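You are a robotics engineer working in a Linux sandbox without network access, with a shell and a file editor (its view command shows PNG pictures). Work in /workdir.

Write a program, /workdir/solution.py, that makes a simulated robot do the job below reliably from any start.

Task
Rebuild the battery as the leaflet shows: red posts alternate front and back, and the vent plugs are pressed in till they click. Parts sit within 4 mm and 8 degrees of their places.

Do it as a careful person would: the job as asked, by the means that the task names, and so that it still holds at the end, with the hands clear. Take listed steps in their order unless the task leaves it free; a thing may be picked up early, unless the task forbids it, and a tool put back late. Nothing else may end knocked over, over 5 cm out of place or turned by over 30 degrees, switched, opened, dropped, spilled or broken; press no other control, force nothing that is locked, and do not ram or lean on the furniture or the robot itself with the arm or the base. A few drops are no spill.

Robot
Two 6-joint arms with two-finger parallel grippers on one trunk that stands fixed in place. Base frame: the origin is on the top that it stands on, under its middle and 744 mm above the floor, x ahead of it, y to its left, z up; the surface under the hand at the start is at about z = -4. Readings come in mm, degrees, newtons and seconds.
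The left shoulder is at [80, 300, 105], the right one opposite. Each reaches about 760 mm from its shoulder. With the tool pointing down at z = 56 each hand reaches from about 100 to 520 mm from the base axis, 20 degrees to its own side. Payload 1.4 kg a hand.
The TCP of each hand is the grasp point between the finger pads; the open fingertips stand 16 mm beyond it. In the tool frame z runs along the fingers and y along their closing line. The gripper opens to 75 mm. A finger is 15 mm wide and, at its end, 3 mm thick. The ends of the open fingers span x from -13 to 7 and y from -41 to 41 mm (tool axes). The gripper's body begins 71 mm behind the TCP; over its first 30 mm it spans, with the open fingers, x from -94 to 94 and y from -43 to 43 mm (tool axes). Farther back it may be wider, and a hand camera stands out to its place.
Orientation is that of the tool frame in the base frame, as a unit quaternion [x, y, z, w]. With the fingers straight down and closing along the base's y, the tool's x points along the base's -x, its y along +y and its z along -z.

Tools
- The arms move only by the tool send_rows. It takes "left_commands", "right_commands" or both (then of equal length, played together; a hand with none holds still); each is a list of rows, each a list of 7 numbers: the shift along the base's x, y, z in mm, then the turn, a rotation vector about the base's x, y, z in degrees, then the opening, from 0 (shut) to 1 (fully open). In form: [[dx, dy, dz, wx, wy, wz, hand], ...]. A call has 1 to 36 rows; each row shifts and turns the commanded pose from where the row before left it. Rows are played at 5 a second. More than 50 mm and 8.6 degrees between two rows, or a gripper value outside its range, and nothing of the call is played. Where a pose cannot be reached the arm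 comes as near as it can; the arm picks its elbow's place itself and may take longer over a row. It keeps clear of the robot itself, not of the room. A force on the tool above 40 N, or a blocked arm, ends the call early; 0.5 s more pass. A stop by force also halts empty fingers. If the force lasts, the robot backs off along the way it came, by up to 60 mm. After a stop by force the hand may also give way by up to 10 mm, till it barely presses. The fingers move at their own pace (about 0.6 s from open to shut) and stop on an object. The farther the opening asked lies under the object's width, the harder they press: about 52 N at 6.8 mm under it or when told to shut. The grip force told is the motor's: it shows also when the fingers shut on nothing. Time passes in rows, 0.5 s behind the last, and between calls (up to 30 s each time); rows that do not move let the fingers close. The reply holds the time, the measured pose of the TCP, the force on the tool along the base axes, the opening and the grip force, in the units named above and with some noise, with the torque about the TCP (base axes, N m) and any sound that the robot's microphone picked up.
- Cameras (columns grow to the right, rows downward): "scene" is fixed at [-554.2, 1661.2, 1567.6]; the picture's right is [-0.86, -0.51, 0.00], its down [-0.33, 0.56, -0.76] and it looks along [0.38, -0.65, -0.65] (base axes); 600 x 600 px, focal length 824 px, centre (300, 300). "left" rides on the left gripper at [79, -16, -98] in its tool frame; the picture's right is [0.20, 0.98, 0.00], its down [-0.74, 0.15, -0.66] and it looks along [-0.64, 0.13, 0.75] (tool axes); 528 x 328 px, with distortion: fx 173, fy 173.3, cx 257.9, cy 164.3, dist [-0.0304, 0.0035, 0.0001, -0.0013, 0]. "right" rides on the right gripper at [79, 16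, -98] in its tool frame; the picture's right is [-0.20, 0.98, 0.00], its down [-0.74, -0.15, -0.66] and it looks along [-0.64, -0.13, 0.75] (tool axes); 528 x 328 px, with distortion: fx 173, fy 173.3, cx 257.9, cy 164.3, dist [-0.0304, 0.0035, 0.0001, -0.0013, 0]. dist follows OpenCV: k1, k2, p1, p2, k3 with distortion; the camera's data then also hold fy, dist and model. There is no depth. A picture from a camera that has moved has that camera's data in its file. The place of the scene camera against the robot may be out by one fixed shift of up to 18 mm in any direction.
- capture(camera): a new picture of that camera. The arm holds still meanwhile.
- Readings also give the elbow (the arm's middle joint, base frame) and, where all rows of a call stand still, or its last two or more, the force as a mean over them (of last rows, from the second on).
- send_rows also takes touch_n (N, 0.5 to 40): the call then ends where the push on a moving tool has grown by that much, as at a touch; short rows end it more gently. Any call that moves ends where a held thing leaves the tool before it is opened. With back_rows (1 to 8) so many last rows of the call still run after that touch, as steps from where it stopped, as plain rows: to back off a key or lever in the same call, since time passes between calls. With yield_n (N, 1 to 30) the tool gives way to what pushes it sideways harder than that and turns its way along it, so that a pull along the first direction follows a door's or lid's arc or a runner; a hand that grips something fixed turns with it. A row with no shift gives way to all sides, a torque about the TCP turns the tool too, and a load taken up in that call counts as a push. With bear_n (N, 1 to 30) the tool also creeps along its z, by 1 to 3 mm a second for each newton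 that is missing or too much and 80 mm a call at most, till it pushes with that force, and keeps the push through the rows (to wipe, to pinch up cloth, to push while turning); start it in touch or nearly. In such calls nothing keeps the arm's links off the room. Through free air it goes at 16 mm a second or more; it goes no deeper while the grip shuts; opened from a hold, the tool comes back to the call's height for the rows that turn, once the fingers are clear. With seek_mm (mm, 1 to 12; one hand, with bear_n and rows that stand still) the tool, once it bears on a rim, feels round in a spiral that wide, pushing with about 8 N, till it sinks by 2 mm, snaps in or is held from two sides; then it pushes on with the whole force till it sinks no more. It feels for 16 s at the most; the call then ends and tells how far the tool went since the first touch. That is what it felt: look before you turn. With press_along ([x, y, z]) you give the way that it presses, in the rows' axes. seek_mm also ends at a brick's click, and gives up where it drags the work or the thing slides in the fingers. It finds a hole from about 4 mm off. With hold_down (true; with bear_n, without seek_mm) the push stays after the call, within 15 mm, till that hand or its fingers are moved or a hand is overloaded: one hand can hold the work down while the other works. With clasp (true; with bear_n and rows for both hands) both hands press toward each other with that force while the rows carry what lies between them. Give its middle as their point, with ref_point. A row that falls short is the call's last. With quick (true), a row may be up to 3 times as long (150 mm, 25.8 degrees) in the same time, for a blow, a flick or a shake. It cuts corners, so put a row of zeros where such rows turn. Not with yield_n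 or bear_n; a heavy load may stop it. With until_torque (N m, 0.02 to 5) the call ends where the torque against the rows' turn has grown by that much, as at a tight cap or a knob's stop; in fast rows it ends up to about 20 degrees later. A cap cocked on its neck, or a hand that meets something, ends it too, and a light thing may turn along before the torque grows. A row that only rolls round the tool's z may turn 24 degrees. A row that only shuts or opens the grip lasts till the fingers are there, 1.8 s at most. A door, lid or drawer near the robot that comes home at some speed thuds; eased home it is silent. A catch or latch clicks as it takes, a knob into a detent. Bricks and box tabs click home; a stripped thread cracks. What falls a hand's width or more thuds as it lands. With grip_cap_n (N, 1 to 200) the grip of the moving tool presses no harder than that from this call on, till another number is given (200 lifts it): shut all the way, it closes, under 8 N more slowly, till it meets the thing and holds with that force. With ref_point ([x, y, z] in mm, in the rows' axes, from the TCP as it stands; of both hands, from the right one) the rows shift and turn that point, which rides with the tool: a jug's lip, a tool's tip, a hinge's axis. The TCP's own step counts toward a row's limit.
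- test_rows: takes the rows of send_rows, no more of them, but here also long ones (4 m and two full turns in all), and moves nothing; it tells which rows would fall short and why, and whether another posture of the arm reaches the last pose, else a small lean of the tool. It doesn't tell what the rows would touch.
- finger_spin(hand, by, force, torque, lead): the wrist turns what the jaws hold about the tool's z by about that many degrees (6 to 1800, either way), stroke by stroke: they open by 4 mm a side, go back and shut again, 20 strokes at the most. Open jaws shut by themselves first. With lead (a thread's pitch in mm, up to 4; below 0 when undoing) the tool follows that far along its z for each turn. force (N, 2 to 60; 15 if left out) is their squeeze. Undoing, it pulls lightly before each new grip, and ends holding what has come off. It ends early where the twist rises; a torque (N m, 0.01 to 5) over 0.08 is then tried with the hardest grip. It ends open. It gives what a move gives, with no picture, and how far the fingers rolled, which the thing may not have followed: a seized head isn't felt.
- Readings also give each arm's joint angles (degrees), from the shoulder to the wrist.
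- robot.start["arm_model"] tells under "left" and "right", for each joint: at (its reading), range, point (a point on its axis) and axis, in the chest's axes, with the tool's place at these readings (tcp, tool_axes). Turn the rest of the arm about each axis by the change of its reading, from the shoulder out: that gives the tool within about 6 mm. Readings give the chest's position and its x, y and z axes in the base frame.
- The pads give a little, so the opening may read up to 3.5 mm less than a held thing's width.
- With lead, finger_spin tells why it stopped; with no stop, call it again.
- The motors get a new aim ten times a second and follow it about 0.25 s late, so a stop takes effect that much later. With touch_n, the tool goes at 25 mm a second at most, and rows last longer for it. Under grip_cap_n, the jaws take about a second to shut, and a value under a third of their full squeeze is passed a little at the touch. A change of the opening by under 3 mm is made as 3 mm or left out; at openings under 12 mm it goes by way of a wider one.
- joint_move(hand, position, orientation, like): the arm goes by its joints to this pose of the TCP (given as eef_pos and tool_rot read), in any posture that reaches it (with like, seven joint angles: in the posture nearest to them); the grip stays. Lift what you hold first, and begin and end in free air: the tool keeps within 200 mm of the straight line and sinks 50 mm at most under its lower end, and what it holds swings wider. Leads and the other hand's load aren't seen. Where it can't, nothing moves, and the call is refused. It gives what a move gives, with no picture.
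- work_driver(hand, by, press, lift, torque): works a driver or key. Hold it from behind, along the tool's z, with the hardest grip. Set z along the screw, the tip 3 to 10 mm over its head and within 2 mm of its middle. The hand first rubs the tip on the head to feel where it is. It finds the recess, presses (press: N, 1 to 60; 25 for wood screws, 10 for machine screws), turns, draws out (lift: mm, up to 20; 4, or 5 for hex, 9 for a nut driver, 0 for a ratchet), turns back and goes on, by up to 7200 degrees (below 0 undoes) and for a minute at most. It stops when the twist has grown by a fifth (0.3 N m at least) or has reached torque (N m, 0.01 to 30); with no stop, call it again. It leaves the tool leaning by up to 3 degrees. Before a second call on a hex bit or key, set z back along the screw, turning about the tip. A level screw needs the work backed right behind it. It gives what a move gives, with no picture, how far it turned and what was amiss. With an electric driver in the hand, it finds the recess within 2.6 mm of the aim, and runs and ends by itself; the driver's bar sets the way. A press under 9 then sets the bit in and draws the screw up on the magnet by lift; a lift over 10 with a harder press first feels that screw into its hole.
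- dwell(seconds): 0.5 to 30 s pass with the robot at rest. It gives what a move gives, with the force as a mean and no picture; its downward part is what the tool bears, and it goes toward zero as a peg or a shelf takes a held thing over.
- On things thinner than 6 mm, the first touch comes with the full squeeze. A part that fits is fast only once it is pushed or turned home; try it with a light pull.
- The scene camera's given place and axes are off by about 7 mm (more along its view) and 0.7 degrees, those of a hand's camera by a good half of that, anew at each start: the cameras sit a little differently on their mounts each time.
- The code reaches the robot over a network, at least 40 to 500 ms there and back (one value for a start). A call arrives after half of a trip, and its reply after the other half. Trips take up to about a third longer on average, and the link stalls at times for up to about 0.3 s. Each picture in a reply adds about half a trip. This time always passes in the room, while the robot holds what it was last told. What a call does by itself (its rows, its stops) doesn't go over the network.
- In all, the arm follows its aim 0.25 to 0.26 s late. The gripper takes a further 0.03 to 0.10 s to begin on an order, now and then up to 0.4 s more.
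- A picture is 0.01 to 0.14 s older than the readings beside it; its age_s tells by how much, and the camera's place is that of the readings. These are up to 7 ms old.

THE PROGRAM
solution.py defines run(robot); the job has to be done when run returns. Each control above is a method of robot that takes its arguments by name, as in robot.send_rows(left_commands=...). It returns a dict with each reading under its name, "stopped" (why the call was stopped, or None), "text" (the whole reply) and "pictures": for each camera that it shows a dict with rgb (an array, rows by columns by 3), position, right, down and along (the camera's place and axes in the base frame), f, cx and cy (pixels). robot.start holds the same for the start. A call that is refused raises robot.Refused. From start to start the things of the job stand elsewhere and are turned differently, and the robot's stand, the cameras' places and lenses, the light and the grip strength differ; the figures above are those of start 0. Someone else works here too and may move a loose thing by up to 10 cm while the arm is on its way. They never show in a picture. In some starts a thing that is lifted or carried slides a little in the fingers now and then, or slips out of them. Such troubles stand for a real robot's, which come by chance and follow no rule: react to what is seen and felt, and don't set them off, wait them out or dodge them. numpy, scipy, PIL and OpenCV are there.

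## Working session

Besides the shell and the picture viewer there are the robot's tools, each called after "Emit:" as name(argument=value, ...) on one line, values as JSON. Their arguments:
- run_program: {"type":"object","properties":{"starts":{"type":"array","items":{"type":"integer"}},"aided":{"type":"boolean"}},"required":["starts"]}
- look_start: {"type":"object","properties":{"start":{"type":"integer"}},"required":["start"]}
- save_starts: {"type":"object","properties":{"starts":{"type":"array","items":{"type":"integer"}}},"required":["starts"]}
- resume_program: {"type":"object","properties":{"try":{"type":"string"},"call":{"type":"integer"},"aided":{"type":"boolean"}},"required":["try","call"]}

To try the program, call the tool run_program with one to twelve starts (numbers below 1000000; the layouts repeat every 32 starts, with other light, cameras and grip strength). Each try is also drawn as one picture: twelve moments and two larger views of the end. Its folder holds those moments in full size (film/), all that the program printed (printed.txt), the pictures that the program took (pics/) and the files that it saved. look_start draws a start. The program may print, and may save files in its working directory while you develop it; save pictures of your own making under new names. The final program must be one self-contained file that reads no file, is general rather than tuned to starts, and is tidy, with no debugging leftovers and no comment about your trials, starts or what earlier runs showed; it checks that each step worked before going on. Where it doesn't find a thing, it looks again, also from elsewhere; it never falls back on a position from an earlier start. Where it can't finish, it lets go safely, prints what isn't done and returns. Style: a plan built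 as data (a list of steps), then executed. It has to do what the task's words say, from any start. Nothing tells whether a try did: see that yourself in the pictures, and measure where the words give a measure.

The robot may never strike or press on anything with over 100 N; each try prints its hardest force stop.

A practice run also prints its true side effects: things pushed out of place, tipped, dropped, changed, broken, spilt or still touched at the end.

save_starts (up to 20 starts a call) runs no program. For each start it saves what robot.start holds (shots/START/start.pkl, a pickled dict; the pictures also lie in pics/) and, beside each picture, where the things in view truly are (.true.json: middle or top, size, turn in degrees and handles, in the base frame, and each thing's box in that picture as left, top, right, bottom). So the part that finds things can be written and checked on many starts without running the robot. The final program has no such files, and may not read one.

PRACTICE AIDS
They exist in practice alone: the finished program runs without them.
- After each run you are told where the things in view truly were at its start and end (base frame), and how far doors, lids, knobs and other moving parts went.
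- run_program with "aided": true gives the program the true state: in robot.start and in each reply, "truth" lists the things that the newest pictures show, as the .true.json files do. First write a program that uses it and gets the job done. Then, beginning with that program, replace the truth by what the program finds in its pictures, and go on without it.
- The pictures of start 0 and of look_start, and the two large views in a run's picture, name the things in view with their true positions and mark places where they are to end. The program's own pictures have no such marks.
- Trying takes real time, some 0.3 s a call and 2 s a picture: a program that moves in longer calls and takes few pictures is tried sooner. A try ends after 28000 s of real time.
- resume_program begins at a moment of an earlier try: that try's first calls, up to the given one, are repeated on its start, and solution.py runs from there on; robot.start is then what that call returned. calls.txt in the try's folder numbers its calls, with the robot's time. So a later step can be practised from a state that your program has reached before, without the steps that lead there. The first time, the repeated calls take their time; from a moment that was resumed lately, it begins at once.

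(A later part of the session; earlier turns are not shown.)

```bash
cd /workdir/dev && wc src/*.py harness.py x6.py && cat src/f_scene.py
```

```text
   179    965   7166 src/a_geometry.py
   265   1735  15565 src/b_camera.py
   228   1562  12070 src/c_shapes.py
   258   1645  13502 src/d_arm.py
   150    982   8325 src/e_fit.py
   303   2226  18099 src/f_scene.py
    57    423   3450 src/g_world.py
   380   2709  20804 src/h_plan.py
    27    150   1168 src/i_steps.py
   157    930   8330 src/j_bench.py
   352   1900  16383 src/k_job.py
    46    226   3105 harness.py
    23    105   1740 x6.py
  2425  15558 129707 total


# --------------------------------------------------------------------------------------------------
# Finding the parts and the obstacles
# --------------------------------------------------------------------------------------------------


class Votes:
    """For each small cube of space over an area: the share of the views that show each colour there."""

    CELL, REACH = 3.0, 450.0

    def __init__(self, views, area, top, known=()):
        self.corner = np.append(area[0], self.CELL / 2)
        self.size = np.append(np.ceil((area[1] - area[0]) / self.CELL), top / self.CELL).astype(int)
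        packed = np.zeros(self.size[::-1], np.uint64)
        for view in views[-85:]:
            self._add(view, view.clear & ~silhouette(view, known), packed)
        self.percent = packed[..., None].view(np.uint8)
        self.seen = self.percent[..., ANY] // 3
        for layer in self.percent:
            layer[:] = 100.0 * layer / np.maximum(layer[..., ANY:], 9)
            layer[..., ANY] -= np.minimum(layer[..., GREEN] + layer[..., WOOD], layer[..., ANY])
        self.places = np.mgrid[:self.size[0], :self.size[1]].T * self.CELL + area[0]
        bare = ndimage.binary_opening(self.percent[1, ..., GREEN] + self.percent[1, ..., WOOD] > 55, iterations=2)
        in_reach = np.min([norm(self.places - arm_base(hand)[:2]) for hand in SIDE], 0) < 780.0
        self.worth_a_look = (ndimage.distance_transform_edt(~bare) * self.CELL < 90.0) & in_reach
        self.floor = np.zeros(bare.shape)
        for case in (thing for thing in known if thing.shape is CASE):
            local = (self.places - case.place[:2]) @ case.pose[:2, :2]
            self.floor[(np.abs(local) < CASE.high[:2]).all(-1)] = CASE_HEIGHT + 5.0

    def _add(self, view, clear, packed):
        """Adds up to three votes a colour; the eight counts of a cube are the bytes of one number."""
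        height, width = view.clear.shape
        lens = np.array([[view.focal[0], 0, width / 2 + 12], [0, view.focal[1], height / 2], [0, 0, 1]])
        camera = lens @ inv(view.pose)[:3]
        u, v = np.meshgrid(np.arange(width + 24.0), np.arange(height))
        rays = np.stack([u, v, 1 + 0 * u], -1) @ inv(camera[:, :3]).T
        pixels = view.project(view.pose[:3, 3] + rays).astype(np.float32)
        classes = colour_classes(cv2.remap(view.rgb, pixels, None, cv2.INTER_LINEAR), view.light)
        classes[..., GREY] *= 1.0 - np.maximum(classes[..., WHITE], 0.6 * classes[..., BLACK])
        classes[..., ANY] = 1.0
        usable = cv2.remap(clear, pixels, None, cv2.INTER_NEAREST) * (rays[..., 2] < -0.1)
        ballots = np.ascontiguousarray((3 * classes + 0.5).astype(np.uint8) * usable[..., None]).view(np.float64)
        low, high = (np.clip(self.index(view.pose[:3, 3] + way), 0, self.size) for way in (-self.REACH, self.REACH))
        for level in range(min(self.size[2], self.index(view.pose[:3, 3])[2] - 5) if (high > low).all() else 0):
            origin = np.append(self.corner + self.CELL * np.array([low[0], low[1], level]), 1.0)
            packed[level, low[1]:high[1], low[0]:high[0]] += cv2.warpPerspective(
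                ballots, np.column_stack([self.CELL * camera[:, :2], camera @ origin]), (high - low)[:2].tolist(),
                flags=cv2.INTER_NEAREST | cv2.WARP_INVERSE_MAP).view(np.uint64)

    def index(self, points):
        return np.round((points - self.corner) / self.CELL).astype(int)

    def cubes(self, points):
        return np.clip(self.index(points), 0, self.size - 1) @ self.percent.strides[2::-1]

    def blobs(self, colour, width, top, least):
        """Places, clearest first, where a patch of the colour about so wide stands out below the top."""
        cells = 2 * round(width / self.CELL / 2) - 1
        share = self.percent[:round((top + self.floor.max()) / self.CELL), :, :, colour].astype(np.int16)
        contrast = np.array([cv2.blur(layer, (cells, cells)) - cv2.blur(layer, (3 * cells + 4,) * 2) for layer in 10 * share])
        contrast = ndimage.uniform_filter1d(contrast, 3, axis=0)
        peaks = (contrast == ndimage.maximum_filter(contrast, (9, cells + 2, cells + 2))) & (contrast > 1000 * least)
        heights = self.CELL * np.arange(len(peaks))[:, None, None]
        peaks &= self.worth_a_look & (heights >= self.floor) & (heights < self.floor + top)
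        found = []
        for place in (np.argwhere(peaks)[:, ::-1] * self.CELL + self.corner)[np.argsort(-contrast[peaks])]:
            if all(norm(place - other) > 0.8 * width for other in found):
                found.append(place)
        return found

    def likeness(self, shape, poses, probes):
        """How well, at each pose, the colours end where the shape's skin is."""
        colours = np.where(probes[:, 6] == BLACK, ANY, probes[:, 6]).astype(int)
        points, normals = apply(poses, probes[:, :3]), probes[:, 3:6] @ poses[:, :3, :3].transpose(0, 2, 1)
        weights = ramp(normals[..., 2], -0.7, -0.3) / np.bincount(colours)[colours] ** 0.8
        inside, outside = self.cubes(points - 1.5 * normals), self.cubes(points + 5.0 * normals)
        percent = self.percent.ravel()
        contrast = 0.01 * percent[inside + colours] - 0.003 * percent[outside + colours] - 0.004 * percent[outside + ANY]
        column, row, _ = np.clip(self.index(poses[:, :3, 3]), 0, self.size - 1).T
        lowest = points[..., 2].min(1) - self.floor[row, column]
        return np.sum(contrast * weights, 1) / weights.sum(1) - 0.03 * np.maximum(np.abs(lowest - 9.0) - 10.0, 0.0)


@dataclass(frozen=True)
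class Kind:
    """A kind of part: a mark by which it is spotted, and the ways in which it can rest."""
    name: str
    count: int
    colour: int
    mark: tuple
    mark_width: float
    mark_top: float
    rests: tuple
    lean: float


STANDING, ON_FACE, ON_SIDE = (np.eye(3),), tuple(turn(1, [90.0, -90.0, 50.0, -50.0])), tuple(turn(0, [90.0, -90.0]))
PLUG_PROPPED = 64.5     # the tilt of a plug that lies on the rim of its head and the tip of its stem
ANY_WAY_UP = tuple(turn(0, [0.0, 180.0, 90.0, PLUG_PROPPED, 135.0]))
KINDS = {
    CASE: Kind("case", 1, BLACK, (0.0, 0.0, 0.0), 70.0, 100.0, STANDING, 0.0),
    LID: Kind("lid", 1, GREY, (0.0, 0.0, -3.0), 70.0, 45.0, STANDING, 5.0),
    PACK: Kind("plate pack", 6, RED, (0.0, POST_OFFSET, 19.0), 12.0, 105.0, STANDING + ON_FACE + ON_SIDE, 12.0),
    PLUG: Kind("vent plug", 6, YELLOW, (0.0, 0.0, 3.0), 14.0, 60.0, ANY_WAY_UP, 6.0),
    COVER: Kind("plus cover", 1, RED, (0.0, 0.0, 0.0), 14.0, 60.0, ANY_WAY_UP, 6.0),
    LINK: Kind("link", 5, GREY, (0.0, 0.0, 0.0), 12.0, 30.0, STANDING + ON_SIDE[:1], 4.0),
}


def likely_poses(votes, shape, mark_place):
    """For each way of resting, the pose with its mark near this place that suits the votes best."""
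    kind, chance = KINDS[shape], np.random.default_rng(0)
    rarity = np.bincount(shape.skin[:, 6].astype(int))[shape.skin[:, 6].astype(int)] ** -0.6
    probes = shape.skin[chance.choice(len(rarity), min(len(rarity), 130), False, rarity / rarity.sum())]
    spread = np.array([0.3 * kind.mark_width] * 2 + [4.0, kind.lean, kind.lean, 12.0])
    if shape is CASE:
        spread[2], mark_place = 0.0, np.append(mark_place[:2], CASE_HEIGHT)
    found = []
    for rest in kind.rests:
        marks = pose(turn(2, np.arange(0.0, 360.0, 10.0)) @ rest, mark_place)
        for scale in (1.0, 1.0, 0.7, 0.45, 0.25, 0.12):
            marks = np.vstack([marks, nudged(marks[np.arange(100) % len(marks)], scale * spread * chance.normal(size=(100, 6)))])
            poses = marks @ shift(*-np.array(kind.mark))
            scores = votes.likeness(shape, poses, probes)
            marks = marks[np.argsort(-scores)[:round(10 * scale)]]
            if scores.max() < 0.15 and shape is not CASE:
                break
        found.append(Thing(shape, poses[np.argmax(scores)], scores.max()))
    return found


def nearest_views(views, place, count, things=()):
    """The nearest views that show the place, from as different directions as may be."""
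    views = [view for view in views if in_sight(view, place[None], things)[0]]
    sights = np.array([view.pose[:3, 3] - place for view in views]).reshape(-1, 3)
    cost, chosen = norm(sights), []
    for _ in range(min(count, len(views))):
        best = np.argmin(cost)
        chosen.append(views[best])
        cost = cost + 150.0 * ramp(-angle_between(unit(sights), unit(sights[best])), -25.0, 0.0)
        cost[best] = np.inf
    return chosen


def judged(thing, views, others):
    """The fitted thing, its score lowered where its colours are wrong or it is sunk into the bench."""
    sunk = -apply(thing.pose, thing.shape.skin[:, :3])[:, 2].min()
    thing.score *= min(1.0, 0.3 + colour_match(thing, views, others)) * (1.0 - 0.3 * ramp(sunk, 1.5, 6.0))
    return thing


def refined(thing, views, others, doubt=1.0):
    """The thing fitted to the views, coarsely and then finely."""
    lean = KINDS[thing.shape].lean
    spread = np.array([3.0, 3.0, 3.0 + 0.04 * thing.shape.radius, 0.6 * lean, 0.6 * lean, 6.0])
    if thing.shape is CASE:
        spread[2:5] = 0.01
    for share in (doubt, 0.5):
        thing = fit(thing, views, share * spread, others)
    return judged(thing, views, others)


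def patch_match(thing, views, others):
    """How well a plug or cover coincides with the patch of its colour that the views show at its place."""
    screen, common, either = np.mgrid[-20:20.1:1.25, -20:20.1:1.25, 16:17].reshape(3, -1).T, 0.0, 1.0
    for view in views:
        sight = unit(thing.place - view.pose[:3, 3])
        across = unit(np.cross(sight, view.pose[:3, 0]))
        points = thing.place + screen[norm(screen[:, :2]) < 21.0] @ [across, np.cross(sight, across), sight]
        points = points[in_sight(view, points - 24.0 * unit(points - view.pose[:3, 3]), others)]
        coloured = colour_classes(sample(view.rgb, view.project(points)), view.light)[:, KINDS[thing.shape].colour]
        covered = ~in_sight(view, points, [thing])
        common, either = common + np.minimum(coloured, covered).sum(), either + np.maximum(coloured, covered).sum()
    return common / either


def hollowness(cover, views, others):
    """How surely the cover's lower end looks open (above 0) or closed: whether its middle is darker than its rim."""
    spokes, evidence = turn(2, np.arange(0.0, 360.0, 30.0))[..., 0], 0.0
    points = apply(cover.pose, np.vstack([2.5 * spokes, 7.0 * spokes]) - 10.6 * UP)
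    for view in views:
        sight = view.pose[:3, 3] - points[0]
        if unit(sight) @ -cover.pose[:3, 2] > 0.3 and in_sight(view, points, others).all():
            middle, rim = np.median(np.log(sample(view.rgb, view.project(points))[:, 0] + 6.0).reshape(2, -1), 1)
            evidence += (rim - middle - 0.1) * (sight @ cover.pose[:3, 2] / norm(sight) ** 2) ** 2
    return evidence


def at_rest(thing, views, others):
    """A plug or cover on end or on its side, whichever suits the views; aslant only if that is clearly better.
    A single view says less than several, so it is slower to overturn what was believed."""
    def merit(each):
        alike = each.pose[:3, 2] @ thing.pose[:3, 2] > 0.85
        unlikely = each is thing or (each.place[2] > 16.0 and each.pose[2, 2] < 0.85)
        return patch_match(each, views, others) + 0.6 * each.score - 0.06 * unlikely + (0.09 * alike - 0.35 * each.score) / len(views)

    if thing.shape not in (PLUG, COVER) or not views:
        return thing
    middle, spread = shift(z=4.2 * (thing.shape is PLUG)), [2.5, 2.5, 0.8 if len(views) == 1 else 2.5, 1.0, 1.0, 12.0]
    sides = [turn(2, np.arange(0.0, 360.0, 30.0)) @ turn(0, tilt) for tilt in (90.0, PLUG_PROPPED)[:1 + (thing.shape is PLUG)]]
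    rests = pose(np.vstack([turn(0, [0.0, 180.0]), *sides]), (thing.pose @ middle)[:3, 3]) @ inv(middle)
    plainly_upright = thing.pose[2, 2] > 0.98 and thing.score > 0.72
    fits = [judged(fit(Thing(thing.shape, rest), views, spread, others), views, others) for rest in rests[:1 if plainly_upright else None]]
    thing.fits = [(merit(each), each) for each in fits + [thing]]  #DEV
    best = max([thing] + fits, key=merit)
    ends = [best, Thing(COVER, best.pose @ pose(turn(0, 180.0)), best.score)]
    return max(ends, key=lambda cover: hollowness(cover, views, others)) if thing.shape is COVER else best


def rolled(link, views, others):
    """The link as it was fitted, or rolled as if it leant on an edge, whichever suits the views."""
    fits = [refined(Thing(LINK, link.pose @ pose(turn(0, roll))), views, others) for roll in fan(23, 23)]
    return max(fits, key=lambda each: each.score)


def overlap(a, b):
    """Whether one thing's middle lies in the other."""
    return any(one.shape.distance(apply(inv(one.pose), [other.place]))[0] < 4.0 for one, other in ((a, b), (b, a)))


def find_parts(votes, views, shape, count, known, hunches):
    """Up to count parts of this shape apart from the known things: the surest of the hunches and of what the views show."""
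    kind = KINDS[shape]
    guesses = [likely_poses(votes, shape, place) for place in votes.blobs(kind.colour, kind.mark_width, kind.mark_top, 0.2)[:120]]
    guesses = sorted((guess for each in guesses for guess in each if guess.score > max(g.score for g in each) - 0.15),
                     key=lambda guess: -guess.score)
    tried, found, spots = [], [], 0
    for guess in guesses:
        alike = [other for other in tried if norm(other.place - guess.place) < 0.6 * shape.radius]
        if len(alike) >= 5 or (not alike and spots >= count + 4) or any(overlap(guess, other) for other in known):
            continue
        spots += not alike
        tried.append(guess)
        found.append(refined(guess, nearest_views(views, guess.place, 8, known), known))
        found[-1].lk = guess.score  #DEV
    found = [thing for thing in found if not any(overlap(thing, other) for other in known)]
    kept = []
    for thing in sorted(found + [hunch for hunch in hunches if hunch.shape is shape], key=lambda thing: -thing.score):
        if len(kept) < count and thing.score > 0.3 and not any(overlap(thing, other) for other in known + kept if other.shape is shape):
            kept.append((rolled if shape is LINK else at_rest)(thing, nearest_views(views, thing.place, 12, known), known))
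    return kept


def wall_behind(votes):
    """The direction in which the wall lies, and how far off: the bench's far edge."""
    bench = ndimage.binary_opening(votes.percent[0, ..., GREEN] > 55, iterations=3)
    edge = votes.places[bench & ~np.roll(bench, -1, 1)]
    ways = turn(2, np.arange(-25.0, 25.1, 0.25))[:, :2, 0]
    counts = np.array([np.histogram(edge @ way, np.arange(640.0, 820.0, 2.0))[0] for way in ways], float)
    best, step = np.unravel_index(np.argmax(ndimage.gaussian_filter1d(counts, 1.0)), counts.shape)
    return ways[best], 642.0 + 2.0 * step


def leaflet_heights(votes):
    """The height of the wall and of the leaflets that lean back before it, at each of the votes' places."""
    backward, far = wall_behind(votes)
    axes = np.array([backward, [-backward[1], backward[0]]])
    first = np.array([far - 264.0, -1200.0])
    grid = np.moveaxis(np.mgrid[:100, :800], 0, -1) * votes.CELL + first
    bare = np.uint8(votes.percent[0, ..., GREEN] + votes.percent[0, ..., WOOD] > 25)
    cubes = (grid @ axes - votes.corner[:2]) / votes.CELL
    solid = 1 - sample(cv2.medianBlur(bare, 3), cubes, cv2.INTER_NEAREST)
    solid[:22] &= sample(votes.seen[0], cubes[:22], cv2.INTER_NEAREST) >= 2
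    solid[32:] = ndimage.binary_closing(solid[45:80].mean(0) > 0.7, np.ones(9))
    solid = cv2.morphologyEx(cv2.morphologyEx(solid, cv2.MORPH_OPEN, np.ones((3, 9))), cv2.MORPH_CLOSE, np.ones((25, 1)))
    solid = cv2.morphologyEx(solid, cv2.MORPH_OPEN, np.ones((41, 41)))
    heights = np.float32(np.minimum(2.2 * votes.CELL * np.cumsum(solid, 0), 290.0))
    local = (votes.places @ axes.T - first) / votes.CELL
    return np.where(votes.places @ backward > far + 5.0, 999.0, sample(heights, local[..., ::-1], cv2.INTER_NEAREST))


def obstacle_heights(votes, things):
    """The height of everything but these things, at each of the votes' places."""
    heights, rising = np.zeros(votes.places.shape[:2], np.float32), True
    for level, (percent, seen) in enumerate(zip(votes.percent, votes.seen)):
        bare = 0.01 * percent[..., GREEN] + 0.01 * percent[..., WOOD] * (level > 1)
        rising = rising & (bare * seen < np.maximum(1.4, 0.22 * seen)) & (seen >= 2)
        heights += votes.CELL * rising
    heights, leaflets = ndimage.grey_opening(heights, (2, 2)), leaflet_heights(votes)
    heights[ndimage.binary_dilation(leaflets > 0)] = 0.0
    heights[(votes.places[..., 0] < 60.0) & (norm(votes.places) > 60.0)] = 0.0
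    # Seen from above, a small flat thing looks like a mound: it is only as high as it is near its rim.
    labels = ndimage.label(heights > 12.0)[0]
    rim = ndimage.distance_transform_cdt(labels > 0) == 3
    for mound in (labels == label for label in np.unique(labels[rim])):
        if mound.sum() < 1500 and votes.percent[2, ..., RED][mound].mean() < 25:
            heights[mound] = np.minimum(heights[mound], np.percentile(heights[rim & mound], 25))
    wood = ndimage.binary_opening((votes.percent[2, ..., WOOD] > 60) & (leaflets == 0))
    pieces = ndimage.label(wood)[0]
    heights[wood & (np.bincount(pieces.ravel())[pieces] < 150)] = 13.0
    for thing in (thing for thing in things if apply(thing.pose, thing.shape.skin[:, :3])[:, 2].min() > 4.0):
        local = apply(inv(thing.pose), np.insert(votes.places, 2, thing.place[2], axis=-1))
        heights[(norm(local - np.clip(local, thing.shape.low, thing.shape.high)) < 6.0) & (heights < 6.0)] = 6.0
    for hand in SIDE:
        plate = np.abs(votes.places - arm_base(hand)[:2]) < [48.0, 114.0]
        heights[plate.all(-1) & (votes.percent[0, ..., GREEN] < 30)] = 20.0
        heights[norm(votes.places - arm_base(hand)[:2]) < 36.0] = 75.0
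    heights[norm(votes.places - [-12.0, 0.0]) < 30.0] = 130.0
    heights[norm(votes.places - [-55.0, 0.0]) < 30.0] = 999.0
    return np.maximum(heights, leaflets)
```

```bash
cd /workdir/dev && cat src/k_job.py; cat x6.py; cat q60.py
```

```text
# --------------------------------------------------------------------------------------------------
# Handling the parts
# --------------------------------------------------------------------------------------------------

ATTEMPTS, SURVEYS = 30, 3
MASSES = {PACK: 0.5, LID: 0.1}
PUSHES = {PLUG: 36.0, COVER: 24.0}
TAPS = {PACK: 5, LID: 6, LINK: 6, PLUG: 12, COVER: 8}
HELD_SCORES = {PACK: 0.47, LID: 0.47, LINK: 0.45, PLUG: 0.54, COVER: 0.52}


def inspect(bench, arm, thing):
    """The thing as a close look shows it, with a low score if it isn't there."""
    views, others, lean = [bench.look(arm)], bench.others(thing), 1.0 + 40.0 / thing.shape.radius
    seen = search(thing, views, [3.0, 3.0, 0.8, lean, lean, 4.0], others, starts=4)
    seen.score *= min(1.0, 0.3 + colour_match(seen, views, others))
    seen = at_rest(seen, views, others)
    trace(' look', seen.score, difference(seen.pose, thing.pose), miss(seen)); snap('look', views[0], [seen])  #DEV
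    return seen


def approach(bench, move):
    """Goes over the part and corrects its pose; tells whether the move still suits it."""
    arm, thing = move.arm, move.thing
    bench.park(but=arm)
    arm.opening, arm.bias = move.grip.opening, np.zeros(6)
    above = lifted(thing.pose @ move.grip.tool, LIFT)
    outlook = viewpoint(bench.world, arm, thing, above)
    bench.travel(arm, arm.near(outlook))
    seen = inspect(bench, arm, thing)
    if seen.score < SURE:
        raise Mishap("it is not where it was")
    moved = norm(apply(settled(seen), thing.shape.skin[:, :3]) - apply(thing.pose, thing.shape.skin[:, :3])).max()
    thing.pose = settled(seen)
    bench.replanning = moved > (14.0 if bench.replanning else 6.0)
    if not bench.replanning and outlook is not above:
        bench.travel(arm, arm.near(lifted(thing.pose @ move.grip.tool, LIFT)))
    return not bench.replanning


def grasp(move):
    arm, tool = move.arm, move.thing.pose @ move.grip.tool
    arm.settle(shift(*20.0 * unit(UP - tool[2, 1] * tool[:3, 1])) @ tool, min(1.5, 0.2 * (move.grip.opening - move.grip.width)))
    if norm(arm.miss[:3] * [1, 1, 0.6]) > 6.0:
        raise Mishap("the hand is held up above it")
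    arm.creep(tool, 6.0)
    trace(' at grasp', -arm.miss)  #DEV
    for gain, tolerance in ((0.7, 1.5), (0.4, 3.0)):
        if tolerance < norm(arm.miss[:3]) < 13.0:
            arm.learn(gain)
            arm.creep(tool, 6.0)
            trace(' at grasp', -arm.miss)  #DEV
    if norm(difference(arm.tool, tool)[:3]) > 4.5:
        raise Mishap("the fingers don't get round it")
    arm.grip(0.0)
    trace(' width', arm.width, -arm.miss, arm.robot.last[arm.hand + '_grip_force'])  #DEV
    if not -4.0 < arm.width - move.grip.width < 2.5:
        raise Mishap("the fingers did not close on it")
    arm.held, arm.clicked = inv(arm.tool) @ tool @ inv(move.grip.final), False


def let_go(arm, spare, rise):
    arm.load = 0.0
    arm.grip(arm.width + spare)
    arm.bias = np.zeros(6)
    arm.play(arm.line(lifted(arm.target, rise), 12.0))


def swung_poses(move):
    """How a pack may sit in the fingers that hold its posts: turned between them, and round a single post."""
    pivot, held = shift(z=5.0), move.arm.held
    hanging = max(fan(150, 5), key=lambda swing: move.arm.tool[2, :3] @ turn(1, swing) @ held[:3, 2])
    turns = [(swing, spin) for swing in {*fan(36, 12), *(hanging + fan(12, 12))} for spin in fan(60 * (move.grip.width < 20.0), 20)]
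    return [pivot @ pose(turn(1, swing) @ from_rotvec(spin * held[:3, 2])) @ inv(pivot) @ held
            for swing, spin in sorted(turns, key=norm)]


def measure_held(bench, move, doubt):
    """Takes a picture and corrects how the part sits in the fingers; returns the picture."""
    arm, thing = move.arm, move.thing
    view = bench.look(arm)
    tool, unmasked = arm.tool_at(view.joints), copy(view)
    unmasked.clear, others = np.ones_like(view.clear), [Thing(gripper_shape(arm.width), tool), *bench.others(thing)]
    spread = np.kron(np.eye(2), tool[:3, :3]) @ np.diag([1.5, 1.5, 1.5, 1.5, 6.0 if move.grip.by_posts else 2.5, 2.5])
    seen = search(Thing(thing.shape, tool @ arm.held), [unmasked], doubt * spread, others)
    for held in swung_poses(move) if move.grip.by_posts else [arm.held]:
        if seen.score < HELD_SCORES[thing.shape] + 0.02 + 0.08 * move.grip.by_posts:
            again = search(Thing(thing.shape, tool @ held), [unmasked], 2.5 * spread, others, starts=8 - 7 * move.grip.by_posts)
            seen = max(seen, again, key=lambda each: each.score)
    trace(' held', seen.score, difference(inv(tool) @ seen.pose, arm.held), miss(seen), arm.width); snap('held', unmasked, [seen])  #DEV
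    if seen.score < HELD_SCORES[thing.shape]:
        raise Mishap("it doesn't sit right in the fingers")
    arm.held, thing.pose = inv(tool) @ seen.pose, seen.pose
    return view


def sighted_goal(bench, view, move):
    """The move's goal, corrected by where this view shows the battery."""
    base = [thing for thing in bench.fixed if thing.shape in (CASE, LID)][-1]
    spread = [2.5, 2.5, 1.5, 0.5, 0.5, 1.0] if base.shape is LID else [2.0, 2.0, 0.3, 0.2, 0.2, 0.6]
    seen = fit(base, [view], spread, bench.others(base))
    trace(' base', seen.score, difference(seen.pose, base.pose))  #DEV
    return pose(turn(2, difference(seen.pose, base.pose)[5]) @ move.goal[:3, :3], (seen.pose @ inv(base.pose) @ move.goal)[:3, 3])


def lower(move, tool):
    """Lowers the held part into its seat and pushes it home; tells whether it went in.
    A plug that can't be pushed hard enough in this grip is left standing in its hole."""
    arm, shape, entry = move.arm, move.thing.shape, move.entry
    arm.settle(lifted(tool, entry + 6.0), 0.8)
    for height in [entry - 10.0] * (entry > 20.0) + [release_height(shape, inv(arm.held), entry) - 1.0]:
        arm.creep(lifted(tool, height), 3.0 if height > entry - 30.0 else 8.0)
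        trace(' lowered', height, difference(arm.tool @ arm.held, lifted(tool, height) @ arm.held))  #DEV
        if (arm.tool @ arm.held - arm.target @ arm.held)[2, 3] > min(0.5 * entry, 6.0) + 4.0 * (shape is COVER):
            return False
    force = arm.press(PUSHES[shape]) if shape in PUSHES and not arm.clicked else 0.0
    return arm.clicked or force < 30.0


def likeliest_offset(caught, spacing, sight):
    """Where a seat most likely is, from where it was sighted, given the offsets at which the part caught
    on its rim. The camera errs most along its line of sight."""
    grid = np.mgrid[-4:4.1:0.25, -4:4.1:0.25].reshape(2, -1).T
    odds = np.exp(0.18 * (grid @ sight[:2] * norm(sight[:2])) ** 2 - 0.25 * norm(grid) ** 2)
    for offset in caught:
        odds *= 1.0 - 0.8 * np.exp(-0.6 * norm(grid - offset / spacing) ** 2)
    return spacing * grid[np.argmax(odds)]


def insert(bench, move):
    """Takes the held part to its seat and sets it in, aiming anew where it catches. The height at which
    a small part catches also tells by how much the camera misjudged its distance."""
    arm, shape, entry = move.arm, move.thing.shape, move.entry
    bench.travel(arm, arm.near(lifted(move.goal @ inv(arm.held), entry + 18.0)), move)
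    goal, caught, misjudged = move.goal, [], np.zeros(2)
    for _ in range(TAPS[shape]):
        arm.settle(lifted(goal @ inv(arm.held), entry + 10.0), 2.5)
        view = measure_held(bench, move, 0.4 if caught else 0.8)
        goal, sight = sighted_goal(bench, view, move), unit(move.thing.place - view.pose[:3, 3])
        aim = likeliest_offset(caught, 1.1 + 0.02 * entry, sight) - misjudged
        if lower(move, shift(*aim) @ goal @ inv(arm.held)):
            move.thing.pose = move.goal
            return
        reached = (arm.tool @ arm.held - goal)[:3, 3]
        if shape is PLUG and reached[2] > 3.0 and sight[2] < -0.4:
            misjudged = np.clip(entry - 1.0 - reached[2], -2.0, 3.5) * sight[:2] / min(sight[2], -0.55)
        caught.append((aim + reached[:2]) / 2 + misjudged)
        trace(' caught', aim, reached, misjudged)  #DEV
    raise Mishap("it doesn't go in")


def in_seat(thing, seat):
    steps = difference(thing.pose, seat @ SYMMETRIES[thing.shape])
    turned = norm(steps[:, 3:5]) + np.abs(steps[:, 5]) * (thing.shape not in (PLUG, COVER))
    return norm(steps[0, :2]) < 3.2 and -6.0 < steps[0, 2] < 2.8 and turned.min() < 8.0


def check_seat(bench, move):
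    """Looks at the part that was just set in, and notes where it truly is; a tight one needs time to sink."""
    thing = move.thing
    for _ in range(3):
        view = bench.look(move.arm)
        goal = sighted_goal(bench, view, move)
        seen = search(Thing(thing.shape, goal), [view], [1.2, 1.2, 3.0, 2.0, 2.0, 2.0], bench.others(thing), starts=4)
        trace(' after', seen.score, difference(seen.pose, goal), miss(thing), move.arm.clicked); snap('after', view, [seen])  #DEV
        thing.pose = move.goal @ inv(goal) @ seen.pose
        if seen.score > SURE and in_seat(thing, move.goal):
            return
        move.arm.play([move.arm.aim] * 12)
    if seen.score < SURE:
        bench.forget(thing)
        raise Mishap("it is not where it was put")


def put_down(bench, move, goal):
    """Sets the held part on the bench, and lets the bench take its weight."""
    arm = move.arm
    for _ in range(3):
        goal = resting_place(bench.world, move, goal, 6.0) if move.grip.by_posts else goal
        tool = goal @ inv(arm.held)
        above = lifted(tool, max(25.0, (DROOP + 15.0) * move.grip.by_posts - tool[2, 3]))
        bench.travel(arm, arm.near(above), move)
        arm.settle(above, 5.0)
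        with suppress(Mishap):
            measure_held(bench, move, 1.0)
        if norm(difference(above @ arm.held, goal)[3:]) < 8.0 + 0.1 * tilt_to_go(move.thing.shape, goal):
            break
    arm.play(arm.line(lifted(goal @ inv(arm.held), 15.0), 12.0))
    for arm.load in sorted({arm.load, 0.3 * arm.load}, reverse=True):
        arm.creep(lifted(goal @ inv(arm.held), -1.0), 4.0)
    trace(' put down', -arm.miss, miss(Thing(move.thing.shape, goal)))  #DEV
    move.thing.pose = goal
    if arm.miss[2] < -8.0:
        arm.creep(lifted(arm.tool, -2.0), 12.0)
        bench.unclear = move.thing.place


def check_rest(bench, move):
    """Looks how a part that was let go aslant or on its side has come to rest."""
    seen = inspect(bench, move.arm, move.thing)
    if seen.score < CERTAIN:
        bench.forget(move.thing)
        bench.unclear = move.thing.place
    else:
        move.thing.pose = settled(seen)


def carry(bench, move):
    """Takes the part to its goal and lets it go there."""
    arm, thing = move.arm, move.thing
    grasp(move)
    arm.load, move.origin = MASSES.get(thing.shape, 0.0), move.goal if move.grip.by_posts else thing.pose
    path = arm.line(lifted(arm.target, LIFT), 10.0)
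    arm.play(np.vstack([path, path[-1]]))
    if arm.load:
        measure_held(bench, move, 1.0)
    if move.entry:
        insert(bench, move)
    else:
        put_down(bench, move, move.goal)
    move.origin = None
    let_go(arm, 6.0 if move.entry else move.grip.opening - arm.width, max(LIFT, move.entry - 30.0))
    if move.entry and not arm.clicked:
        check_seat(bench, move)
    elif not move.entry and thing.shape is not PACK and tilt_to_go(thing.shape, move.goal) > 1.0:
        check_rest(bench, move)


def push_home(move):
    """Presses in a plug that stands in its hole."""
    grasp(move)
    move.arm.press(PUSHES[PLUG])
    if not move.arm.clicked:
        raise Mishap("it doesn't click")
    move.thing.pose = move.goal
    let_go(move.arm, 6.0, LIFT)


def slide(bench, move):
    """Slides a link along the bench under the shut fingers."""
    arm, tool = move.arm, move.thing.pose @ move.grip.tool
    arm.settle(lifted(tool, 15.0), 1.5)
    for place in (move.thing.pose, move.goal):
        arm.creep(lifted(place @ move.grip.tool, -12.0), 5.0)
        trace(' slide', -arm.miss)  #DEV
    move.thing.pose = arm.tool @ inv(move.grip.tool)
    bench.unclear = move.thing.place
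    arm.play(arm.line(lifted(arm.tool, LIFT), 12.0))


def make_move(bench, move):
    thing = move.thing
    in_hole = norm(difference(thing.pose, move.goal)[:3] * [1, 1, 0.4]) < 3.0 and tilt_to_go(thing.shape, thing.pose) < 10.0
    if not move.grip.width:
        slide(bench, move)
    elif thing.shape is PLUG and move.entry and in_hole and len(thing.failures) < 3:
        push_home(move)
    else:
        carry(bench, move)


def recover(bench):
    """After a mishap: puts back what the hand still carries, unless it has clicked home, and withdraws the hand."""
    move = bench.unfinished
    if move:
        arm, origin, move.origin = move.arm, move.origin, None
        arm.regain_command()
        if arm.clicked and move.thing.shape is PLUG and move.entry:
            move.thing.pose = move.goal
        elif arm.holding and origin is not None:
            arm.play(arm.line(lifted(arm.target, 25.0), 12.0))
            put_down(bench, move, resting_place(bench.world, move, origin, -6.0))
            bench.unclear = move.thing.place
        else:
            bench.unclear = arm.tool[:3, 3]
            if norm(bench.unclear[:2] - move.thing.place[:2]) > 100.0 and origin is not None:
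                bench.forget(move.thing)
        let_go(arm, 8.0 * arm.holding, LIFT)
        bench.unfinished = None


def advance(bench, step, surveys):
    """Makes one move toward the step's end; tells whether there was one to make."""
    seat = bench.case.pose @ step.seat
    bench.expected = Thing(step.shape, seat)
    parts = [thing for thing in bench.loose(step.shape) if len(thing.failures) < 4 + 2 * surveys and (surveys or thing.score > CERTAIN)]
    parts.sort(key=lambda thing: (len(thing.failures), norm(thing.place - seat[:3, 3])))
    move = parts and next_move(bench.world, bench.arms, parts, seat, step.entry)
    if move:
        bench.unfinished, tool = move, move.thing.pose @ move.grip.tool
        trace('==', step.name, move.arm.hand, move.thing.place, 'w%d' % move.grip.width, 'tilt %d>%d' % (angle_between(tool[:3, 2], -UP), angle_between((move.goal @ move.grip.final)[:3, 2], -UP)), move.cost, 'SEAT' if move.entry else 'posts' if move.grip.by_posts else 'relay', 'part %d>%d' % (angle_between(move.thing.pose[:3, 2], UP), angle_between(move.goal[:3, 2], UP)))  #DEV
        move.thing.failures.append((move.arm.hand, tool, move.grip.opening))
        if approach(bench, move):
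            make_move(bench, move)
        move.thing.failures.pop()
        bench.unfinished = None
    return bool(move)


def seated_part(bench, step):
    """The part that sits in the step's seat as it should, if any."""
    if bench.fixed and (not step.clicks or any(arm.clicked for arm in bench.arms)):
        return next((thing for thing in bench.loose(step.shape) if in_seat(thing, bench.case.pose @ step.seat)), None)
    return None


def carry_out(bench, step):
    """Works at one step of the plan; tells whether its part is in its seat in the end."""
    surveys = 0
    for arm in bench.arms:
        arm.clicked = False
    for _ in range(ATTEMPTS):
        try:
            recover(bench)
            if bench.unclear is not None:
                bench.look_around(bench.unclear)
                bench.unclear = None
            part = seated_part(bench, step)
            if part:
                part.pose = bench.case.pose @ step.seat
                bench.fixed.append(part)
                return True
            if not (bench.fixed and advance(bench, step, surveys)):
                surveys += 1
                if surveys > SURVEYS:
                    break
                bench.survey()
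        except (Mishap, bench.robot.Refused, np.linalg.LinAlgError) as mishap:
            print(f"{step.name}: {mishap}")
            trace('MISHAP', mishap)  #DEV
    return False


def withdraw(bench):
    """Empties the hands and takes them clear of the work."""
    for _ in range(3):
        with suppress(Mishap, bench.robot.Refused):
            recover(bench)
            if bench.world:
                bench.park()
            return


def run(robot):
    bench, plan = Bench(robot), build_plan()
    while plan and carry_out(bench, plan[0]):
        trace('DONE', plan[0].name); dump(bench)  #DEV
        plan.pop(0)
    withdraw(bench)
    print("Not done: " + ", ".join(step.name for step in plan) if plan else "The battery is rebuilt.")
LIMIT=1500
def keep(bench,s):
    import json
    tr=json.load(open(f'/workdir/shots/{s%32}/pics/000_scene.true.json'))['things']+SEEN; G=np.eye(4)
    for lim in (60,25,8):
        A=[];B=[]
        for t in bench.things[1:]:
            c=[np.array(x['centre']) for x in tr if NAME[t.shape] in x['name'] and 'blue' not in x['name']]; p=apply(G,[t.place])[0]
            if c and min(norm(x-p) for x in c)<lim: A.append(t.place); B.append(min(c,key=lambda x:norm(x-p)))
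        A=np.array(A);B=np.array(B); a,b=(A-A.mean(0))*[1,1,0],(B-B.mean(0))*[1,1,0]; R=turn(2,np.degrees(np.arctan2(np.cross(a,b)[:,2].sum(),(a*b).sum()))); G=pose(R,B.mean(0)-R@A.mean(0))
    GT[0]=G; trace('SURVEY',len(bench.things),'matched',len(A),'rms',np.sqrt(((apply(G,A)-B)**2).mean(0)),'cpu %.0f'%time.process_time(),'low',[(NAME[t.shape],round(t.score,2)) for t in bench.things if t.score<.58])
    pickle.dump(([v.pose for v in bench.stations.values()],{a.hand:a.calibration.errors for a in bench.arms},G),open('cal.pkl','wb'))
    pickle.dump([(NAME[t.shape],t.pose,t.score) for t in bench.things],open('things.pkl','wb')); np.save('H.npy',bench.world.heights)
SEEN=[]
def run(robot):
    s=int(re.search(r'start(\d+)',os.getcwd()).group(1)); robot=Logged(robot); bench=Bench(robot); plan=build_plan()
    put=robot.put; robot.put=lambda n,kw,r:(put(n,kw,r),SEEN.extend((r.get('truth') or []) if GT[0] is None else []))
    try:
        bench.survey(); keep(bench,s)
        while plan and carry_out(bench, plan[0]): trace('DONE',plan.pop(0).name); dump(bench)
        withdraw(bench)
    except BaseException: trace(traceback.format_exc())
    dump(bench); print('left',len(plan),'cpu %.0f'%time.process_time(),'MB',resource.getrusage(0).ru_maxrss//1024)
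from dl import *
for a in sys.argv[1:]:
    r,ns=a.split(':'); d='/workdir/runs/'+r; ns=[int(x) for x in ns.split(',')]; vs,cal=loadrun(d,max(ns))
    for tag,n,P,(t,) in snaps(d):
        if n not in ns: continue
        v=vs[n-1]; v.pose=P; mask_robot(v,P@inv(cal[v.hand].mount),v.opening,np.zeros((1,3))+5000); t.score=min(t.score,.71)
        at_rest(t,[v],[]); F=sorted(t.fits[:-1],key=lambda e:-e[1].score)[:5]
        print(n,' | '.join('t%d az%d s%.2f p%.2f z%.1f'%(angle_between(f.pose[:3,2],UP),np.degrees(np.arctan2(*f.pose[1::-1,2])),f.score,patch_match(f,[v],[]),f.place[2]) for m,f in F))
```

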